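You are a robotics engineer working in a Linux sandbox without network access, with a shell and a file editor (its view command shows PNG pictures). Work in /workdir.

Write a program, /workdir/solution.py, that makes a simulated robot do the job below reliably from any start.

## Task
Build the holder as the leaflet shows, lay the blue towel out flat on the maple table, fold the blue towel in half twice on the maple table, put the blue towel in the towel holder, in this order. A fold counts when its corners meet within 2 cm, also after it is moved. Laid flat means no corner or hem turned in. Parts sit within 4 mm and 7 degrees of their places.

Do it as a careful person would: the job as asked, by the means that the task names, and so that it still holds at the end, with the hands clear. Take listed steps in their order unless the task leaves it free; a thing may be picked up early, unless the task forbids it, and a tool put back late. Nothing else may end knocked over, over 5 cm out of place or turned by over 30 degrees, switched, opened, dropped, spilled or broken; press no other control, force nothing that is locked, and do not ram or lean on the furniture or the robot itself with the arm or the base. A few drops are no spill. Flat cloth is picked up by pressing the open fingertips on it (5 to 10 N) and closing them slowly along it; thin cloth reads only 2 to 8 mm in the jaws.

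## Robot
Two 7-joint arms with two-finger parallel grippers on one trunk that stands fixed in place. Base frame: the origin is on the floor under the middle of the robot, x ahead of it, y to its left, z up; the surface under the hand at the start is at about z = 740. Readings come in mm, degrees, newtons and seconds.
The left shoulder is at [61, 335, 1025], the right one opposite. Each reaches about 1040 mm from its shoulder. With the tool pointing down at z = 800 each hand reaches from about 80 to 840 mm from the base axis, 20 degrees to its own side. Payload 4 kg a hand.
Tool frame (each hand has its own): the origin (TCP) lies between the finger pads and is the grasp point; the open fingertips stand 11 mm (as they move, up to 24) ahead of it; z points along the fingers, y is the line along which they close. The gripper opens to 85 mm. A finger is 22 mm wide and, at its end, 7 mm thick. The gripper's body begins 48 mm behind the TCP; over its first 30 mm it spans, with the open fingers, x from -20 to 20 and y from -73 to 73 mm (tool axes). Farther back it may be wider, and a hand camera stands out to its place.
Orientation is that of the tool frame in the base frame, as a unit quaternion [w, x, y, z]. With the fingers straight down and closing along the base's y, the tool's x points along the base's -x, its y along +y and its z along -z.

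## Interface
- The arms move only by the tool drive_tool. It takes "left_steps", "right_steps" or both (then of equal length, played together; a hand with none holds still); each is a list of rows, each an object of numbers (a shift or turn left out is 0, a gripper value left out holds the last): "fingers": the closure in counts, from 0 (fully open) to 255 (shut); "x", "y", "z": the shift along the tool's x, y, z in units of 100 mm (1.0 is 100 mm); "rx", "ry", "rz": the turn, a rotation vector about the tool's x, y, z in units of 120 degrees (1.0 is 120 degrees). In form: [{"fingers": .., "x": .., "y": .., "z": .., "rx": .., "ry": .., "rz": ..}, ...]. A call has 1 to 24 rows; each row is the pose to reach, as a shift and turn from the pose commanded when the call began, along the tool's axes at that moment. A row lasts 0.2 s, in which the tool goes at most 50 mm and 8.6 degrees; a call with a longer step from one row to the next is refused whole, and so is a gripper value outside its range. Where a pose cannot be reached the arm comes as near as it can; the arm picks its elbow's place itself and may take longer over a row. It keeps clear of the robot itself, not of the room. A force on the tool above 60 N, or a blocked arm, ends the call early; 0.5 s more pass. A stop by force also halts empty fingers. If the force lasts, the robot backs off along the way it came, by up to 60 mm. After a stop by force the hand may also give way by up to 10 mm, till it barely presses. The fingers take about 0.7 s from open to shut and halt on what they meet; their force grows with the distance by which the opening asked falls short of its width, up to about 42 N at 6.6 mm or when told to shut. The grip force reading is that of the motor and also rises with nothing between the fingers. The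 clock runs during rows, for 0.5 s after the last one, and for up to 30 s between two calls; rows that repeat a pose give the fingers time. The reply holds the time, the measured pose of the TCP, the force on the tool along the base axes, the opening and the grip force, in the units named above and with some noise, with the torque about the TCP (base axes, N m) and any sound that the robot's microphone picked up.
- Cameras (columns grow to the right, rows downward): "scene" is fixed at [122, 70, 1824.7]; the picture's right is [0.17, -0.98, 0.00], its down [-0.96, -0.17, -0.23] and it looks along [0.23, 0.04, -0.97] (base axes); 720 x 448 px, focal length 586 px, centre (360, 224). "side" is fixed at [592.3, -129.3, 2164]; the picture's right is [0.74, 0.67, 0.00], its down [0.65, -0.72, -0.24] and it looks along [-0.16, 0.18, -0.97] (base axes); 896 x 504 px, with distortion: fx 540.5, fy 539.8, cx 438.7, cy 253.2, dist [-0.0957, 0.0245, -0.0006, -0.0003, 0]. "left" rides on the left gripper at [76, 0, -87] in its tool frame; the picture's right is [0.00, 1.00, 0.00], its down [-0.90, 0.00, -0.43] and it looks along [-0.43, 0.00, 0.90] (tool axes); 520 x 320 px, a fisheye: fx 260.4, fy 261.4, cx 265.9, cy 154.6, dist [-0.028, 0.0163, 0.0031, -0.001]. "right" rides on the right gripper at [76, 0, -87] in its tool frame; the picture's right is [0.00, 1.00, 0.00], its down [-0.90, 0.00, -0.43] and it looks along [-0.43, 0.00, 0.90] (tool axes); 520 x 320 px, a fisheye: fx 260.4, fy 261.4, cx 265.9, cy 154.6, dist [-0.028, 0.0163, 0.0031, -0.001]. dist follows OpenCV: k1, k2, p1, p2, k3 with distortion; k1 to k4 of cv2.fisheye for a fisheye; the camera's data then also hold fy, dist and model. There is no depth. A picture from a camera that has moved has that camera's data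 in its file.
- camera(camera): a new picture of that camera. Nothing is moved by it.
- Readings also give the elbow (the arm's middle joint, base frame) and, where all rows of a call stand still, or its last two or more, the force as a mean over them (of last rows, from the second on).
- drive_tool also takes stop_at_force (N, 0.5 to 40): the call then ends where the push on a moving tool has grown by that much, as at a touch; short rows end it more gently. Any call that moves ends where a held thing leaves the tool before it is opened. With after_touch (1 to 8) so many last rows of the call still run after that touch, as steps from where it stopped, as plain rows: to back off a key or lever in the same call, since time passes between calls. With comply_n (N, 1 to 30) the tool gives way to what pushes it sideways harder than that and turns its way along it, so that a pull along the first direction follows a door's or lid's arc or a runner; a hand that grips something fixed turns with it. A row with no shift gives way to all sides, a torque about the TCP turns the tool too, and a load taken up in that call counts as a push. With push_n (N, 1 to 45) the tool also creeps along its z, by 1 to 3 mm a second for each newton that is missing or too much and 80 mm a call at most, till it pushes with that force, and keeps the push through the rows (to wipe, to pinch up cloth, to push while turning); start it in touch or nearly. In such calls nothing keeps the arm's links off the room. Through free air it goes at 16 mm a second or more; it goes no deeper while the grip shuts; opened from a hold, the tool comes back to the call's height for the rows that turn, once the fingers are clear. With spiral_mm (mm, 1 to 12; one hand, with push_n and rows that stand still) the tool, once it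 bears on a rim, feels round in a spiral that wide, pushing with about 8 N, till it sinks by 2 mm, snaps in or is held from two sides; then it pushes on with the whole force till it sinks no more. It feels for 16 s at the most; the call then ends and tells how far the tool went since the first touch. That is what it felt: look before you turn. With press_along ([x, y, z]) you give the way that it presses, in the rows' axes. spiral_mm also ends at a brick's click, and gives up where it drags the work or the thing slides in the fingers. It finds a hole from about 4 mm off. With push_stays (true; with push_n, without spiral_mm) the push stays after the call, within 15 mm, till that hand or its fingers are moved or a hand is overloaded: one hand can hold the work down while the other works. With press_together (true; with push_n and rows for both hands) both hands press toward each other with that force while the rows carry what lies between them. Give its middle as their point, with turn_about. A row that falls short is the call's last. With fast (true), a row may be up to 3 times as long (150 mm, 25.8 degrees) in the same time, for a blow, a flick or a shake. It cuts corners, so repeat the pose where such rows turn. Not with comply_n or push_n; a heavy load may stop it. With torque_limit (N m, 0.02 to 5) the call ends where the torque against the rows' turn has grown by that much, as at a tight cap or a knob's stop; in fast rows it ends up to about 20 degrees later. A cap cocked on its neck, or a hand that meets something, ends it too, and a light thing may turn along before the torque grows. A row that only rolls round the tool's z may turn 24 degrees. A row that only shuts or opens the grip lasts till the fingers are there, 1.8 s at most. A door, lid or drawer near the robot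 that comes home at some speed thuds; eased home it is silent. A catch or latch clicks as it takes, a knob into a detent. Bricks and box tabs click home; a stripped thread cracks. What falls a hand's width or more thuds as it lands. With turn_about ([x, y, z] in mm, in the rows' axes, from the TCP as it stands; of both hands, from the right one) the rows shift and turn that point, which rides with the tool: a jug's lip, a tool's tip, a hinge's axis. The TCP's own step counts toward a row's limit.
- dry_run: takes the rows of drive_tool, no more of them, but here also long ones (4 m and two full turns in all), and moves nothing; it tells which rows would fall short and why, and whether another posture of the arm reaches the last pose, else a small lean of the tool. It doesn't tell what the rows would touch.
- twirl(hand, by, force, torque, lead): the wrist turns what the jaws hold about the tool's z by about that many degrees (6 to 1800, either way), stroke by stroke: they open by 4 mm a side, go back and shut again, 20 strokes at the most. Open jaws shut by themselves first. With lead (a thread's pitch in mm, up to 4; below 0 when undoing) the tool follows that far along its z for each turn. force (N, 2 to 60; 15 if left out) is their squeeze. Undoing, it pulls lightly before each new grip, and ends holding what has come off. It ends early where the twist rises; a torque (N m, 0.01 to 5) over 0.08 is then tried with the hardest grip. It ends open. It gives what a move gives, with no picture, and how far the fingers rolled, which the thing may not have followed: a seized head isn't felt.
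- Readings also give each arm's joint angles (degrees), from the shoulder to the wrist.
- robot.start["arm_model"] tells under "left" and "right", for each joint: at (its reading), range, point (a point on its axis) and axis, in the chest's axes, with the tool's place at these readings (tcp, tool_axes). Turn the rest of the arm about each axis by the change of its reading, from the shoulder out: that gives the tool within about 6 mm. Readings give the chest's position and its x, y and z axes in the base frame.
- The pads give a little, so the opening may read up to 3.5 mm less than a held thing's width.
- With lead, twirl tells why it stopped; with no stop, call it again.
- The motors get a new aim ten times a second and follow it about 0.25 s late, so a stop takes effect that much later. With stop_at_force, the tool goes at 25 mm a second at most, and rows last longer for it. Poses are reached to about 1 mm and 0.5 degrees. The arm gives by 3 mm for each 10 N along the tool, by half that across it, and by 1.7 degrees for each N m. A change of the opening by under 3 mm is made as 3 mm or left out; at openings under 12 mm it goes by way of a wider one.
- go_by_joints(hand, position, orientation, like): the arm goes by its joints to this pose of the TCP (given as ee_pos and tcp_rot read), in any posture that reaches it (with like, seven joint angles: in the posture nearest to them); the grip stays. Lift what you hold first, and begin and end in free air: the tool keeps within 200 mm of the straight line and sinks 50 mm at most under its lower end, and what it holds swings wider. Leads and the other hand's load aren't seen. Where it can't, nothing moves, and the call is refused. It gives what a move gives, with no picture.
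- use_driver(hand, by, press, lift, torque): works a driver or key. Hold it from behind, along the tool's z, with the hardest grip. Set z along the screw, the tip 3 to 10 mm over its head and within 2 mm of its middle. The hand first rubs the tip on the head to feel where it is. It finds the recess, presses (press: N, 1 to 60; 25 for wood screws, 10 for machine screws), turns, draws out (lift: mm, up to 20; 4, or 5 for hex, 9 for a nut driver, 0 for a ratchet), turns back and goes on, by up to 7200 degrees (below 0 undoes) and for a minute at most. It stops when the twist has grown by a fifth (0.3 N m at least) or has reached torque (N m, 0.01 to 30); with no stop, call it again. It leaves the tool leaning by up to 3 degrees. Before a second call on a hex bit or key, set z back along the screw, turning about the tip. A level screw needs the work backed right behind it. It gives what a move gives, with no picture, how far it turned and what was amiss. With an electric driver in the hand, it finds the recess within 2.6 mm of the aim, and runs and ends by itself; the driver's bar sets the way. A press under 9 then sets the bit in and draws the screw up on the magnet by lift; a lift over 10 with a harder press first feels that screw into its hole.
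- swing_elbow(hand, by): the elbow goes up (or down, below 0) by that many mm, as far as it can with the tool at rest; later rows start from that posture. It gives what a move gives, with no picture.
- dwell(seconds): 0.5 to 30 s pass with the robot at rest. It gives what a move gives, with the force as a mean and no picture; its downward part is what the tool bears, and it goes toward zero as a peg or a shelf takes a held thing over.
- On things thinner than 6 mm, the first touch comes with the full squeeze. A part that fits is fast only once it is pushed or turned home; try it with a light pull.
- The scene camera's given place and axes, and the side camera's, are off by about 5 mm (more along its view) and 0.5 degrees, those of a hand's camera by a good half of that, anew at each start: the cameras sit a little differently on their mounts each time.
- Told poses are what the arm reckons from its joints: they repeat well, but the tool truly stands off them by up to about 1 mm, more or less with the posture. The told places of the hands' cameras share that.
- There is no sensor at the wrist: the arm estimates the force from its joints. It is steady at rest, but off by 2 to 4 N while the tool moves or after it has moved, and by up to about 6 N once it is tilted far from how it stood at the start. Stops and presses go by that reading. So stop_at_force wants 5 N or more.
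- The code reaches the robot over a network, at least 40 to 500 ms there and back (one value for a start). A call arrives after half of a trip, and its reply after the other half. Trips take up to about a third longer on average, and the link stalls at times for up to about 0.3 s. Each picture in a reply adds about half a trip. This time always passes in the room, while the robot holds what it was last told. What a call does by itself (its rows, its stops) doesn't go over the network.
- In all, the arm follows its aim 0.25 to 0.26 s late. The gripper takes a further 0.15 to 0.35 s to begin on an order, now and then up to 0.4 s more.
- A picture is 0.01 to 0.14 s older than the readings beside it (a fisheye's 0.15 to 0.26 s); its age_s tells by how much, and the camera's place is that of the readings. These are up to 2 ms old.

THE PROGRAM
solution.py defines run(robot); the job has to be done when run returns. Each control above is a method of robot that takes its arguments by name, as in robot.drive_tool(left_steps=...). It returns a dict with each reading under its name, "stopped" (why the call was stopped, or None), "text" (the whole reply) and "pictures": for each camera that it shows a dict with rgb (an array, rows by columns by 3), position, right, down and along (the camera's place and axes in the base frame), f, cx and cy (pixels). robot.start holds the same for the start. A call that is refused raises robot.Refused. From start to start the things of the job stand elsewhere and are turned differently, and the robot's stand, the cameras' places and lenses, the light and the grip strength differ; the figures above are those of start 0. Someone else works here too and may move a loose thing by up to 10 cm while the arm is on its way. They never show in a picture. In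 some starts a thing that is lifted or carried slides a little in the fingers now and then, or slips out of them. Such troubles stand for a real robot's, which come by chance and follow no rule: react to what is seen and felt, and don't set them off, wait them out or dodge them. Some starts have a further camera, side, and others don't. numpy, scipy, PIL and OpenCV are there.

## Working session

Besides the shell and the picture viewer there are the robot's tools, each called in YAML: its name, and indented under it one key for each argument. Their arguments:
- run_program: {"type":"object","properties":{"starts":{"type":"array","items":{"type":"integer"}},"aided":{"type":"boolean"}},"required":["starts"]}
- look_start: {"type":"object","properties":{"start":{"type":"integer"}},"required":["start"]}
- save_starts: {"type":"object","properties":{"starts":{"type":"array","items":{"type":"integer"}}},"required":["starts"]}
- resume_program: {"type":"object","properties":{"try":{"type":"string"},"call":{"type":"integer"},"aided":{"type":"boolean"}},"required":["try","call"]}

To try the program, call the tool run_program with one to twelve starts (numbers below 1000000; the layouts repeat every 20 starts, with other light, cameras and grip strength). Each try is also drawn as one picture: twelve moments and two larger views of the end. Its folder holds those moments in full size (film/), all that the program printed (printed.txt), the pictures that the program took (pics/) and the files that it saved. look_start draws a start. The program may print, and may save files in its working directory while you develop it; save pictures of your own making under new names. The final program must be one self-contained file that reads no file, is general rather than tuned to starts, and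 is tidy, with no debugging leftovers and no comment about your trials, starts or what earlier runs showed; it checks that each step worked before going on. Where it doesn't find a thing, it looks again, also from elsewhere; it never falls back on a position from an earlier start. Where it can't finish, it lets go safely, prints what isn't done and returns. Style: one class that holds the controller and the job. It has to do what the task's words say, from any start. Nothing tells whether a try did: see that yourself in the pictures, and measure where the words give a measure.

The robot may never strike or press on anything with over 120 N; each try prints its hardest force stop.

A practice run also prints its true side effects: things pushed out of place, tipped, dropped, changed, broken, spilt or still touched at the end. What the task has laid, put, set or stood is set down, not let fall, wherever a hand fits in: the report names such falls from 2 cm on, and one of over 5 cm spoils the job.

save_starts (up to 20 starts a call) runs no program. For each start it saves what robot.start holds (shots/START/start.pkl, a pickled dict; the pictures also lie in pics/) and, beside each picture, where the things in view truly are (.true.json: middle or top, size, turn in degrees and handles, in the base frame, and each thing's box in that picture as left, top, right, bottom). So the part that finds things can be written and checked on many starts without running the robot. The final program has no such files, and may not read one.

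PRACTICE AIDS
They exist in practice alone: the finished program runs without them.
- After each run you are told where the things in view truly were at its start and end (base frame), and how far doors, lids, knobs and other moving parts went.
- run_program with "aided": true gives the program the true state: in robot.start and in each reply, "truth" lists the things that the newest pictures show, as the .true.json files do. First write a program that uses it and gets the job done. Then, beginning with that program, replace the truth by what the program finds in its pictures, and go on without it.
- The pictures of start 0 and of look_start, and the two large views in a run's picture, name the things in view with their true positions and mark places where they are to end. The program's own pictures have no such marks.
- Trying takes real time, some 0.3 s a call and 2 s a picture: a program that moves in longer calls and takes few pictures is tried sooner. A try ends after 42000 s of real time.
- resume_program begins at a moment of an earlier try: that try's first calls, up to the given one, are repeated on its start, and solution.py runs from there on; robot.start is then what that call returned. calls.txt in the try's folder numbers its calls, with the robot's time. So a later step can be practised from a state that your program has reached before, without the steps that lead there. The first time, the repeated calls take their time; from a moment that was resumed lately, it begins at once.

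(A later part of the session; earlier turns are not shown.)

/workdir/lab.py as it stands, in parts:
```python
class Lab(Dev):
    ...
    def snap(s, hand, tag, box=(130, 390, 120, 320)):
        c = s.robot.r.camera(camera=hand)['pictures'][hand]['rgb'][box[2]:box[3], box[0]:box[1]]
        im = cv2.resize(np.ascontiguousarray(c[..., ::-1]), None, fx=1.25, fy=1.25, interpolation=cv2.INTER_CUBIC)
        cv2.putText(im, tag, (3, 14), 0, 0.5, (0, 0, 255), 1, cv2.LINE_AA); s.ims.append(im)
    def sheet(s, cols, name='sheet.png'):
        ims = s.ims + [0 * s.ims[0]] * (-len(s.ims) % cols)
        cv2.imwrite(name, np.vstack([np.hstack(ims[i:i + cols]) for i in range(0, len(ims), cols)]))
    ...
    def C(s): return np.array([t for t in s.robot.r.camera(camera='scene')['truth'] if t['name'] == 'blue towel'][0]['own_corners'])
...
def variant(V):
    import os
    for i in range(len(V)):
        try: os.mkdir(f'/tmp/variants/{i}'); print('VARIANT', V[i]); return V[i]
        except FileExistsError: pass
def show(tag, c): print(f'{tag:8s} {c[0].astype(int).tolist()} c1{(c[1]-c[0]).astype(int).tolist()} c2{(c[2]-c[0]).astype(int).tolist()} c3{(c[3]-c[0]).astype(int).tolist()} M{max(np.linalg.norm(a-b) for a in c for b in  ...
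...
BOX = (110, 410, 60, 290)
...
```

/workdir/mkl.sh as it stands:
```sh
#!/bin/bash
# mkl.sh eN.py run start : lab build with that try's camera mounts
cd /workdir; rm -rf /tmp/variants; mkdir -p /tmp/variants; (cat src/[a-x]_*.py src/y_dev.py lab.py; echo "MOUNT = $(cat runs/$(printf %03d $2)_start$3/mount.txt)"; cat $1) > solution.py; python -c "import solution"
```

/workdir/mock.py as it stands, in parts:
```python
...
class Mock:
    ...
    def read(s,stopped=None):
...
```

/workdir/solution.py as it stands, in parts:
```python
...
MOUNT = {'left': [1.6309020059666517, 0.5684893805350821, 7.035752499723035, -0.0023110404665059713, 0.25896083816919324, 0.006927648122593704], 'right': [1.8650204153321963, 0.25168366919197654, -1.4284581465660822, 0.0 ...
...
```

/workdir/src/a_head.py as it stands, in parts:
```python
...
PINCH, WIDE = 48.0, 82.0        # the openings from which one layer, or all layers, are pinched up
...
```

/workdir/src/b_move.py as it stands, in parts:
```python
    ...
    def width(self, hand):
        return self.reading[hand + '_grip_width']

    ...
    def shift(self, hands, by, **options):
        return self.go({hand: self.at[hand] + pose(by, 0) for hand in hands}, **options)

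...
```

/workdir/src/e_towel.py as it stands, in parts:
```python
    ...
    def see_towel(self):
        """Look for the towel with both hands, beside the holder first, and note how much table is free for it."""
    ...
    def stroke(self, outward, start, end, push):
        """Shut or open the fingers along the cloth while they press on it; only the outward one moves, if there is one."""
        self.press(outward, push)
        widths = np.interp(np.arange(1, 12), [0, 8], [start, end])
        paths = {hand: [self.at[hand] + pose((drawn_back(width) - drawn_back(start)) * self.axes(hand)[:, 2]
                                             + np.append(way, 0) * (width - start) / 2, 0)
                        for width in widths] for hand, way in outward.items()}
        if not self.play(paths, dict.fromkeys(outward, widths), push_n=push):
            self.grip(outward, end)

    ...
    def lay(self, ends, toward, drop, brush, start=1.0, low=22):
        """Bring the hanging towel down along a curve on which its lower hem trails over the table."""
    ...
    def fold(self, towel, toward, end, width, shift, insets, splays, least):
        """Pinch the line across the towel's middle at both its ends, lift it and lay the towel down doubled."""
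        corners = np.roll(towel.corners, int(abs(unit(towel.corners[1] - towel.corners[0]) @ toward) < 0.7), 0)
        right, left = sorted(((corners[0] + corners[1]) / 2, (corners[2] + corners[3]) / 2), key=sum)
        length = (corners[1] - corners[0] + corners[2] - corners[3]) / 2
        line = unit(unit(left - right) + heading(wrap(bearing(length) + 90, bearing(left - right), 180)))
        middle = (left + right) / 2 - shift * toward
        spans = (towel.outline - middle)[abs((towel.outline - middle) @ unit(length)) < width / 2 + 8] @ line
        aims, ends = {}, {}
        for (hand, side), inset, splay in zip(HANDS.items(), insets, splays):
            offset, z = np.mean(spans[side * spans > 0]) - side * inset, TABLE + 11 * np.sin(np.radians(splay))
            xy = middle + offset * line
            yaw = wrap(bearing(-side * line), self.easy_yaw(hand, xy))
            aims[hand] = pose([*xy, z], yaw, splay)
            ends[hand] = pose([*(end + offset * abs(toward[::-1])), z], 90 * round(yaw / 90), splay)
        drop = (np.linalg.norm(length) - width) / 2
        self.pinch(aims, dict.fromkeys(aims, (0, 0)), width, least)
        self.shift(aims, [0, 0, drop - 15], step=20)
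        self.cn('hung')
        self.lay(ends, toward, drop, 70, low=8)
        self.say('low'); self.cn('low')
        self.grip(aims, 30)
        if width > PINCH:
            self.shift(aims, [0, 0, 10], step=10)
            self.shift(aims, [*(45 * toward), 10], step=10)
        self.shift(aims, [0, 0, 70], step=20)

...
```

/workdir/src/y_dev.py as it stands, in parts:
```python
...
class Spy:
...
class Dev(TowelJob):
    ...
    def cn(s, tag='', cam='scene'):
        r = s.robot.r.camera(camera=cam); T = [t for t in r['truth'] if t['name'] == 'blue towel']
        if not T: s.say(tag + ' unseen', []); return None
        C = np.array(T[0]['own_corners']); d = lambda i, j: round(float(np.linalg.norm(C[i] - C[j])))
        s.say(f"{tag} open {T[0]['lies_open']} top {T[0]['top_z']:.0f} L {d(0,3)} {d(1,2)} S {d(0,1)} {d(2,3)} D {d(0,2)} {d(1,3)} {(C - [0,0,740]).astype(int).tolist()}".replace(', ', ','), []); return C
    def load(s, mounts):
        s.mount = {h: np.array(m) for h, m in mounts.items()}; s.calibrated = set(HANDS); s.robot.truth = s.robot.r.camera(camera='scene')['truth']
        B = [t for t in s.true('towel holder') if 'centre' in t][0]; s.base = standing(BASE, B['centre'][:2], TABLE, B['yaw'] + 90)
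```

```bash
cd /workdir; grep -n " 36[0-4]\.\| 359\." runs/058_start153/calls.txt; python - <<'E'
import re
s=open('src/e_towel.py').read()
s=s.replace("""        widths = np.interp(np.arange(1, 12), [0, 8], [start, end])
""","""        rows = int(abs(end - start) / 4)
        widths = np.interp(np.arange(1, rows + 4), [0, rows], [start, end])
""")
s=s.replace("""        self.shift(aims, [0, 0, drop - 15], step=20)
        self.cn('hung')
        self.lay(ends, toward, drop, 70, low=8)""","""        self.shift(aims, [0, 0, drop], step=20)
        self.cn('hung')
        self.lay(ends, toward, drop + 15, 55, low=8)""")
open('src/e_towel.py','w').write(s)
E
cat > e53.py <<'E'
def run(robot):
    W, insets, s1, s2 = variant([(60, (22, 28), 0, 0), (82, (22, 28), 0, 0), (48, (22, 28), 0, 0)])
    J = Lab(Spy(robot)); J.load(MOUNT); t = J.see_towel(); show('start', J.C()); J.cn = lambda tag: (show(tag, J.C()), J.snap('right', f'{tag} {J.width("left")} {J.width("right")}', BOX))
    try:
        J.fold(t, np.array([0, 1]), np.array([400, np.mean(J.lane) + 70]), PINCH, s1, (13.5, 13.5), (0, 0), 1.0)
        t = J.see_towel(); show('half', J.C()); print(round(t.stray), t.sides.round(), J.robot.calls)
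        J.fold(t, np.array([1, 0]), np.array([440, t.middle[1]]), W, s2, insets, (10, 10), 1.0)
        t = J.see_towel(); show('packet', J.C()); print(round(t.stray), t.sides.round(), J.robot.calls)
    finally: J.sheet(4)
E
./mkl.sh e53.py 58 153
```

```text
172:172 359.8 s drive_tool
173:173 361.2 s drive_tool
174:174 363.1 s drive_tool
175:175 363.3 s camera
176:176 363.7 s camera
```

```bash
cd /workdir; ls; wc -l src/*.py lab.py e53.py; cat e53.py; cat mkl.sh mk.sh
```

```text
base.py
c1.py
cloth0.py
cloth1.py
e1.py
e10.py
e11.py
e12.py
e13.py
e14.py
e15.py
e16.py
e17.py
e18.py
e19.py
e2.py
e20.py
e21.py
e22.py
e23.py
e24.py
e25.py
e26.py
e27.py
e28.py
e29.py
e3.py
e30.py
e31.py
e32.py
e33.py
e34.py
e35.py
e36.py
e37.py
e38.py
e39.py
e4.py
e40.py
e41.py
e42.py
e43.py
e44.py
e45.py
e46.py
e47.py
e48.py
e49.py
e5.py
e50.py
e51.py
e52.py
e53.py
e6.py
e7.py
e8.py
e9.py
f2.py
jl.py
lab.py
lg.py
lib0.py
m1.py
m2.py
mk.sh
mkl.sh
mock.py
mont.py
motion.py
old
pics
runs
shots
solution.py
src
st.py
start0
sv.sh
t1.py
t10.py
t11.py
t12.py
t13.py
t14.py
t15.py
t16.py
t17.py
t18.py
t19.py
t2.py
t20.py
t21.py
t22.py
t3.py
t4.py
t5.py
t6.py
t7.py
t8.py
t9.py
tc.py
tk.py
ts.sh
tv.py
tw.py
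tz.py
v
vt.py
  326 src/a_head.py
  220 src/b_move.py
  146 src/c_see.py
  293 src/d_build.py
  249 src/e_towel.py
   56 src/y_dev.py
  188 lab.py
    9 e53.py
 1487 total
def run(robot):
    W, insets, s1, s2 = variant([(60, (22, 28), 0, 0), (82, (22, 28), 0, 0), (48, (22, 28), 0, 0)])
    J = Lab(Spy(robot)); J.load(MOUNT); t = J.see_towel(); show('start', J.C()); J.cn = lambda tag: (show(tag, J.C()), J.snap('right', f'{tag} {J.width("left")} {J.width("right")}', BOX))
    try:
        J.fold(t, np.array([0, 1]), np.array([400, np.mean(J.lane) + 70]), PINCH, s1, (13.5, 13.5), (0, 0), 1.0)
        t = J.see_towel(); show('half', J.C()); print(round(t.stray), t.sides.round(), J.robot.calls)
        J.fold(t, np.array([1, 0]), np.array([440, t.middle[1]]), W, s2, insets, (10, 10), 1.0)
        t = J.see_towel(); show('packet', J.C()); print(round(t.stray), t.sides.round(), J.robot.calls)
    finally: J.sheet(4)
#!/bin/bash
# mkl.sh eN.py run start : lab build with that try's camera mounts
cd /workdir; rm -rf /tmp/variants; mkdir -p /tmp/variants; (cat src/[a-x]_*.py src/y_dev.py lab.py; echo "MOUNT = $(cat runs/$(printf %03d $2)_start$3/mount.txt)"; cat $1) > solution.py; python -c "import solution"
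#!/bin/bash
cd /workdir; cat src/[a-x]_*.py src/y_dev.py $1 > solution.py; python -c "import solution"
```

```bash
cd /workdir; cat src/e_towel.py
```

```text
    # ------------------------------------------------------------------ handling the towel

    def towel_view(self, hand, y):
        xy = (470, y + 110) if hand == 'left' else (385, y - 110)
        return self.vantage(hand, xy, 1170, -180, 0, 14)

    def see_towel(self):
        """Look for the towel with both hands, beside the holder first, and note how much table is free for it."""
        holder = max(local(self.base, a * BASE[0] / 2, BASE[1] / 2)[1] for a in (-1, 1))
        apart = max(0, 300 - (self.at['left'] - self.at['right'])[1]) / 2
        for aside in (0, apart) if apart else ():
            self.go({hand: self.at[hand] + pose([0, side * aside, max(0, CLEAR - self.at[hand][2])], 0)
                     for hand, side in HANDS.items()})
        for y in holder + np.array([230, 30, 400]):
            for hand in sorted(HANDS, key=lambda hand: HANDS[hand] * (self.at[hand][1] - y)):
                self.travel({hand: self.towel_view(hand, y)}, widths={hand: OPEN}, hold=1)
            towel = self.towel_in([self.look(hand) for hand in HANDS])
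            if towel:
                board = cv2.erode(towel.other.astype(np.uint8), np.ones((5, 5))) > 0
                board &= (abs(GRID[..., 0] - 400) < 160) & (GRID[..., 1] > holder + 300)
                limit = GRID[board][:, 1].min(initial=self.lane[1] if self.lane else holder + 500)
                self.lane = holder, max(limit, holder + 430)
                return towel
        raise RuntimeError('the towel was not found')

    def footing(self, hand, xy, yaw, splay=0.0, z=TABLE):
        """The pose in which both fingertips touch down here, the wrist leaning to its own side or as its reach demands."""
        splay *= -HANDS[hand] * np.sin(np.radians(yaw))
        aims = [pose([*xy, z + 11 * abs(np.sin(np.radians(pitch)))], yaw, pitch)
                for pitch in sorted(range(-40, 41, 2), key=lambda pitch: abs(pitch - splay))]
        return next((aim for aim in aims if REACH[0] + 3 < self.posture(hand, aim)[1] < REACH[1] - 3), aims[0])

    def stroke(self, outward, start, end, push):
        """Shut or open the fingers along the cloth while they press on it; only the outward one moves, if there is one."""
        self.press(outward, push)
        rows = int(abs(end - start) / 4)
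        widths = np.interp(np.arange(1, rows + 4), [0, rows], [start, end])
        paths = {hand: [self.at[hand] + pose((drawn_back(width) - drawn_back(start)) * self.axes(hand)[:, 2]
                                             + np.append(way, 0) * (width - start) / 2, 0)
                        for width in widths] for hand, way in outward.items()}
        if not self.play(paths, dict.fromkeys(outward, widths), push_n=push):
            self.grip(outward, end)

    def touch(self, aims, width):
        """Set the fingertips down at this opening."""
        self.travel({hand: aim + pose([0, 0, 45], 0) for hand, aim in aims.items()}, widths=dict.fromkeys(aims, width))
        self.go({hand: aim + pose(drawn_back(width) * frame(*aim[3:])[:, 2], 0) for hand, aim in aims.items()},
                step=8, stop_at_force=9)

    def pinch(self, aims, outward, width=PINCH, least=1.0):
        """Pinch up a ridge of cloth with each of these hands; one that reads too thin is smoothed out again."""
        outward = {hand: outward[hand] for hand in aims}
        self.touch(aims, width)
        self.stroke(outward, width, 0, 7)
        self.say('closed')
        self.shift(aims, [0, 0, 4], hold=2)
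        self.shift(aims, [0, 0, 36], step=10)
        self.say('pinched')
        if min(map(self.width, aims)) < least:
            self.shift(aims, [0, 0, -38], step=10)
            self.stroke(outward, 0, width, 5)
            raise InterruptedError(self.tip(next(iter(aims)))[:2])
        self.held.update(dict.fromkeys(aims, 1.0))

    def lay(self, ends, toward, drop, brush, start=1.0, low=22):
        """Bring the hanging towel down along a curve on which its lower hem trails over the table."""
        def curve(u, above=0):
            high = start * (1 - u)
            return {hand: end + pose([*(-(drop + brush) * high ** 1.6 * toward), drop * high + low * u + above], 0)
                    for hand, end in ends.items()}
        if start == 1:
            self.go(curve(0, 25), step=22, ease=True, hold=3)
        self.go(curve(0), step=16)
        self.trace(curve, step=20, ease=True)

    def wipe(self, ends):
        """Let the hanging towel down in front of the table and draw it over the edge, which opens its lower hem."""
        for x, z, pitch in ((-10, 260, 28), (-20, 120, 30), (55, 120, 20), (135, 120, 0)):
            self.go({hand: pose([EDGE + x, end[1], TABLE + z], end[3], pitch) for hand, end in ends.items()},
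                    step=20 if x < 0 else 14, ease=x < 0)

    def unpinch(self, ends, outward, width=PINCH + 6):
        """Set the pinched ridge down inward, so that the flap beyond it lies outward, and smooth it out."""
        self.held = {}
        self.go({hand: end + pose([*(-15 * outward[hand]), 3], 0) for hand, end in ends.items()}, step=6)
        self.stroke({hand: 1.5 * way for hand, way in outward.items()}, 0, width, 4)
        self.shift(ends, [0, 0, 70], step=20)

    def corner_grip(self, hand, end, line, place):
        """The pose for pinching a hem's end, and the yaw that turns the hem onto the line at its new place."""
        xy = end.xy + INSET * end.into + (PINCH / 2 + 9 if end.score > 0.6 else 15) * end.along
        turn = wrap(bearing(-HANDS[hand] * line) - bearing(end.along))
        easy = (self.easy_yaw(hand, place) + self.easy_yaw(hand, xy) + turn) / 2
        yaw = wrap(bearing(line) + 90, easy, 180)
        return self.footing(hand, xy, yaw - turn), yaw

    def clearest_hem(self, towel, rng):
        """The length of the hem to lift the towel by, its end for each hand, and whether it is a far hem with open corners."""
        choices = []
        for length, shown, *pair in hems(towel):
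            ends = dict(zip(HANDS, sorted(pair, key=lambda end: end.xy @ [0.7, -1])))
            scores = [end.score for end in pair]
            far = length == TOWEL[0] and pair[0].into[0] < -0.5
            beyond = 2 * any(np.linalg.norm(end.xy - self.shoulder[hand][:2]) > 860 or end.xy[0] < EDGE + 5
                             for hand, end in ends.items())
            merit = sum(scores) + min(shown / length, 1) + 0.4 * (far and scores[1] > 0.6) - beyond + rng.normal(0, 0.03)
            choices.append((merit, length, ends, far and min(scores) > 0.85))
        return max(choices, key=lambda choice: choice[0])[1:]

    def spread(self, length, ends):
        """Lift the towel by the ends of a hem, stretch that and lay the towel down."""
        self.say(f'{length} ' + ' '.join(f'{c.xy} {c.score:.2f} a{bearing(c.along):.0f} i{bearing(c.into):.0f}' for c in ends.values()), [])
        line = np.array([0, 1] if length == TOWEL[0] else [-1, 0])
        toward = np.rint(heading(bearing(line) + wrap(bearing(ends['right'].into) - bearing(ends['right'].along)) + 180))
        drop, gap = sum(TOWEL) - length - INSET, length - 92
        middle = np.array([400, np.mean(self.lane)])
        place = middle + toward * 0.45 * drop
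        grips = {hand: self.corner_grip(hand, end, line, place + HANDS[hand] * line * gap / 2) for hand, end in ends.items()}
        outward = {hand: -end.along for hand, end in ends.items()}
        if np.linalg.norm((grips['left'][0] - grips['right'][0])[:2]) < 200:
            first, second = sorted(HANDS, key=lambda hand: -ends[hand].score)
            self.use(first)
            self.pinch({first: grips[first][0]}, {first: (0, 0)})
            outward[second] = 0, 0
        self.pinch({hand: grips[hand][0] for hand in HANDS if hand not in self.held}, outward)

        def held(xy, gap, up=0):
            return {hand: self.footing(hand, xy + side * line * gap / 2, grips[hand][1], 16) + pose([0, 0, up], 0)
                    for hand, side in HANDS.items()}
        self.carry(held(middle, min(gap, np.linalg.norm((self.at['left'] - self.at['right'])[:2])), drop + 25), step=25, ease=True)
        if not self.go(held(middle, gap, drop + 25), step=5, stop_at_force=6):
            gap = (self.at['left'] - self.at['right'])[:2] @ line - 4
        self.say(f'gap {gap:.0f}')
        aims = held(place, gap)
        if toward[0] > 0:
            self.wipe(aims)
        self.lay(aims, toward, drop, 50, 0.47 if toward[0] > 0 else 1)
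        self.unpinch(aims, {hand: side * line for hand, side in HANDS.items()})

    def unroll(self, towel):
        """Drag the towel toward the robot under the fingertips, which rolls out what is tucked under its far side."""
        way = min(140, towel.outline[:, 0].min() - EDGE - 10)
        self.touch({hand: self.footing(hand, towel.middle + [-10, side * 115], -180) for hand, side in HANDS.items()}, 0)
        self.press(HANDS, 6)
        self.shift(HANDS, [-way, 0, 0], step=10, push_n=6)
        self.say('dragged')
        self.shift(HANDS, [0, 0, 70], step=20)

    def open_out(self, towel, attempt):
        """Make one move toward a flat towel."""
        length, ends, ready = self.clearest_hem(towel, np.random.default_rng(attempt))
        roomy = towel.outline[:, 0].min() > EDGE + 70
        self.dragged = not (self.dragged or ready) and roomy and towel.cloth.sum() * CELL ** 2 > 0.62 * np.prod(TOWEL)
        self.unroll(towel) if self.dragged else self.spread(length, ends)

    def fold(self, towel, toward, end, width, shift, insets, splays, least):
        """Pinch the line across the towel's middle at both its ends, lift it and lay the towel down doubled."""
        corners = np.roll(towel.corners, int(abs(unit(towel.corners[1] - towel.corners[0]) @ toward) < 0.7), 0)
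        right, left = sorted(((corners[0] + corners[1]) / 2, (corners[2] + corners[3]) / 2), key=sum)
        length = (corners[1] - corners[0] + corners[2] - corners[3]) / 2
        line = unit(unit(left - right) + heading(wrap(bearing(length) + 90, bearing(left - right), 180)))
        middle = (left + right) / 2 - shift * toward
        spans = (towel.outline - middle)[abs((towel.outline - middle) @ unit(length)) < width / 2 + 8] @ line
        aims, ends = {}, {}
        for (hand, side), inset, splay in zip(HANDS.items(), insets, splays):
            offset, z = np.mean(spans[side * spans > 0]) - side * inset, TABLE + 11 * np.sin(np.radians(splay))
            xy = middle + offset * line
            yaw = wrap(bearing(-side * line), self.easy_yaw(hand, xy))
            aims[hand] = pose([*xy, z], yaw, splay)
            ends[hand] = pose([*(end + offset * abs(toward[::-1])), z], 90 * round(yaw / 90), splay)
        drop = (np.linalg.norm(length) - width) / 2
        self.pinch(aims, dict.fromkeys(aims, (0, 0)), width, least)
        self.shift(aims, [0, 0, drop], step=20)
        self.cn('hung')
        self.lay(ends, toward, drop + 15, 55, low=8)
        self.say('low'); self.cn('low')
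        self.grip(aims, 30)
        if width > PINCH:
            self.shift(aims, [0, 0, 10], step=10)
            self.shift(aims, [*(45 * toward), 10], step=10)
        self.shift(aims, [0, 0, 70], step=20)

    def fold_lengthwise(self, towel):
        self.fold(towel, np.array([1, 0]), np.array([465, np.mean(self.lane)]), PINCH, 2.5, (13.5, 13.5), (0, 0), 1.0)

    def fold_across(self, towel):
        self.fold(towel, np.array([0, 1]), np.array([towel.middle[0], np.mean(self.lane) + 85]), WIDE, 8, (15, 18), (28, 0), 1.0)

    def stow(self, towel):
        """Pinch all layers near the crease and lay the packet into the holder, its hems trailing toward the open end."""
        hand, flap = 'right', 26
        self.find_base(hand)
        toward, drop = heading(self.base.yaw), PACKET[0] - WIDE - flap
        crease = max((towel.corners + np.roll(towel.corners, -1, 0)) / 2, key=lambda middle: middle[1])
        way = unit(crease - towel.middle)
        xy, place = crease - (flap + WIDE / 2) * way, local(self.base, -20)
        turn = wrap(self.base.yaw - bearing(way))
        yaw = wrap(self.base.yaw + 90, (self.easy_yaw(hand, place) + self.easy_yaw(hand, xy) + turn) / 2, 180)
        end = self.footing(hand, place, yaw, z=TABLE + BASE[2] + 4)
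        leading = end + pose([0, 0, 0], 0, 0, -14 * heading(yaw + 90) @ toward)
        self.pinch({hand: self.footing(hand, xy, yaw - turn)}, {hand: (0, 0)}, WIDE, 4.0)
        self.shift([hand], [0, 0, drop + 60], step=20)
        self.cn('hung')
        self.go({hand: leading + pose([*(-(drop + 25) * toward), drop + 80], 0)}, step=22, ease=True)
        self.cn('over')
        self.lay({hand: leading}, toward, drop, 25)
        self.say('low', [hand]); self.cn('low')
        self.held = {}
        self.go({hand: end + pose([*(-15 * toward), 3], 0)}, step=6, turn=4)
        self.stroke({hand: toward}, 0, WIDE, 4)
        self.say('opened', [hand])
        self.shift([hand], [0, 0, 70], step=20)

    def see_stowed(self):
        """The towel as it shows from above the holder."""
        views = []
        for along in (-40, 40):
            self.travel({'right': self.vantage('right', local(self.base, along), 1100, self.base.yaw - 180, 0, 14)},
                        widths={'right': OPEN}, hold=1)
            views.append(self.look('right'))
        return self.towel_in(views, TABLE + BASE[2] + 6)

    def pack_towel(self):
        """Flatten the towel, fold it twice and stow it, going on from how it is seen to lie after each move."""
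        folds = 0
        for attempt in range(self.moves):
            towel = self.see_towel()
            try:
                if measures(towel, TOWEL, 11):
                    self.say('FLAT', [])
                    folds = 1
                    self.fold_lengthwise(towel)
                elif folds >= 1 and measures(towel, STRIP, 17):
                    self.say('STRIP', [])
                    folds = 2
                    self.fold_across(towel)
                elif folds == 2 and measures(towel, PACKET, 17):
                    self.say('PACKET', [])
                    self.stow(towel)
                    self.say('STOWED', [])
                    return self.see_stowed()
                else:
                    folds = 0
                    self.open_out(towel, attempt)
            except InterruptedError:
                self.say('SLIPPED')
                self.set_down()
        raise RuntimeError('the towel did not come to lie right')
```

resume_program:
  try: "058_start153"
  call: 174
  aided: true

```text
start 153: the program ran to its end; ended at 475 s after 58 calls; force stops 0; side effects: none; picture: runs/070_start153/film.png
truly, at the start (base frame, mm): towel holder middle [407.0, -124.0, 749.0], turned -103.0 degrees; side slat middle [367.0, 609.0, 782.0], turned -94.0 degrees; side slat middle [364.0, 569.0, 782.0], turned -94.0 degrees; cross slat middle [361.0, 529.0, 786.0], turned -94.0 degrees; blue towel middle [382.0, 236.0, 761.0], its own corners [[458.0, 146.0, 741.0], [402.0, 233.0, 741.0], [352.0, 397.0, 741.0], [470.0, 241.0, 741.0]], 27% lying open; maple table top [585.0, 220.0, 740.0], turned -90.0 degrees; towel holder top [389.0, -120.0, 759.0], turned -103.0 degrees; slat board middle [364.0, 569.0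, 754.0], turned -94.0 degrees; towel holder leaflet middle [692.0, 206.0, 873.0], turned -90.0 degrees
truly, at the end (base frame, mm): towel holder middle [407.0, -124.0, 749.0], turned -103.0 degrees; side slat middle [385.0, -220.0, 777.0], turned -103.0 degrees; side slat middle [429.0, -29.0, 777.0], turned -103.0 degrees; cross slat middle [515.0, -149.0, 793.0], turned -13.0 degrees; blue towel middle [402.0, 263.0, 747.0], its own corners [[339.0, 176.0, 741.0], [337.0, 166.0, 745.0], [318.0, 183.0, 742.0], [323.0, 188.0, 741.0]], 27% lying open; maple table top [585.0, 220.0, 740.0], turned -90.0 degrees; towel holder top [390.0, -120.0, 759.0], turned -103.0 degrees; towel holder leaflet middle [692.0, 206.0, 873.0], turned -90.0 degrees; slat board middle [364.0, 570.0, 754.0], turned -94.0 degrees
VARIANT (60, (22, 28), 0, 0)
start    [532,66,741] c1[-273,9,0] c2[-265,399,5] c3[5,388,0] M479
hung     [536,251,771] c1[-269,21,-1] c2[-276,34,-2] c3[-7,6,-2] M278
low      [541,158,743] c1[-274,5,-1] c2[-281,12,-2] c3[-6,8,-2] M281
half     [543,158,743] c1[-272,-1,-1] c2[-280,6,-2] c3[-6,9,-2] M280
8 [281. 194. 276. 192.] 25
hung     [416,175,769] c1[-28,-10,29] c2[-19,8,-1] c3[-2,7,-1] M43
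low      [343,172,741] c1[0,-11,3] c2[-20,7,1] c3[-17,12,0] M29
packet   [339,176,741] c1[-2,-10,4] c2[-21,7,1] c3[-16,12,0] M26
14 [153. 193. 135. 194.] 46
```

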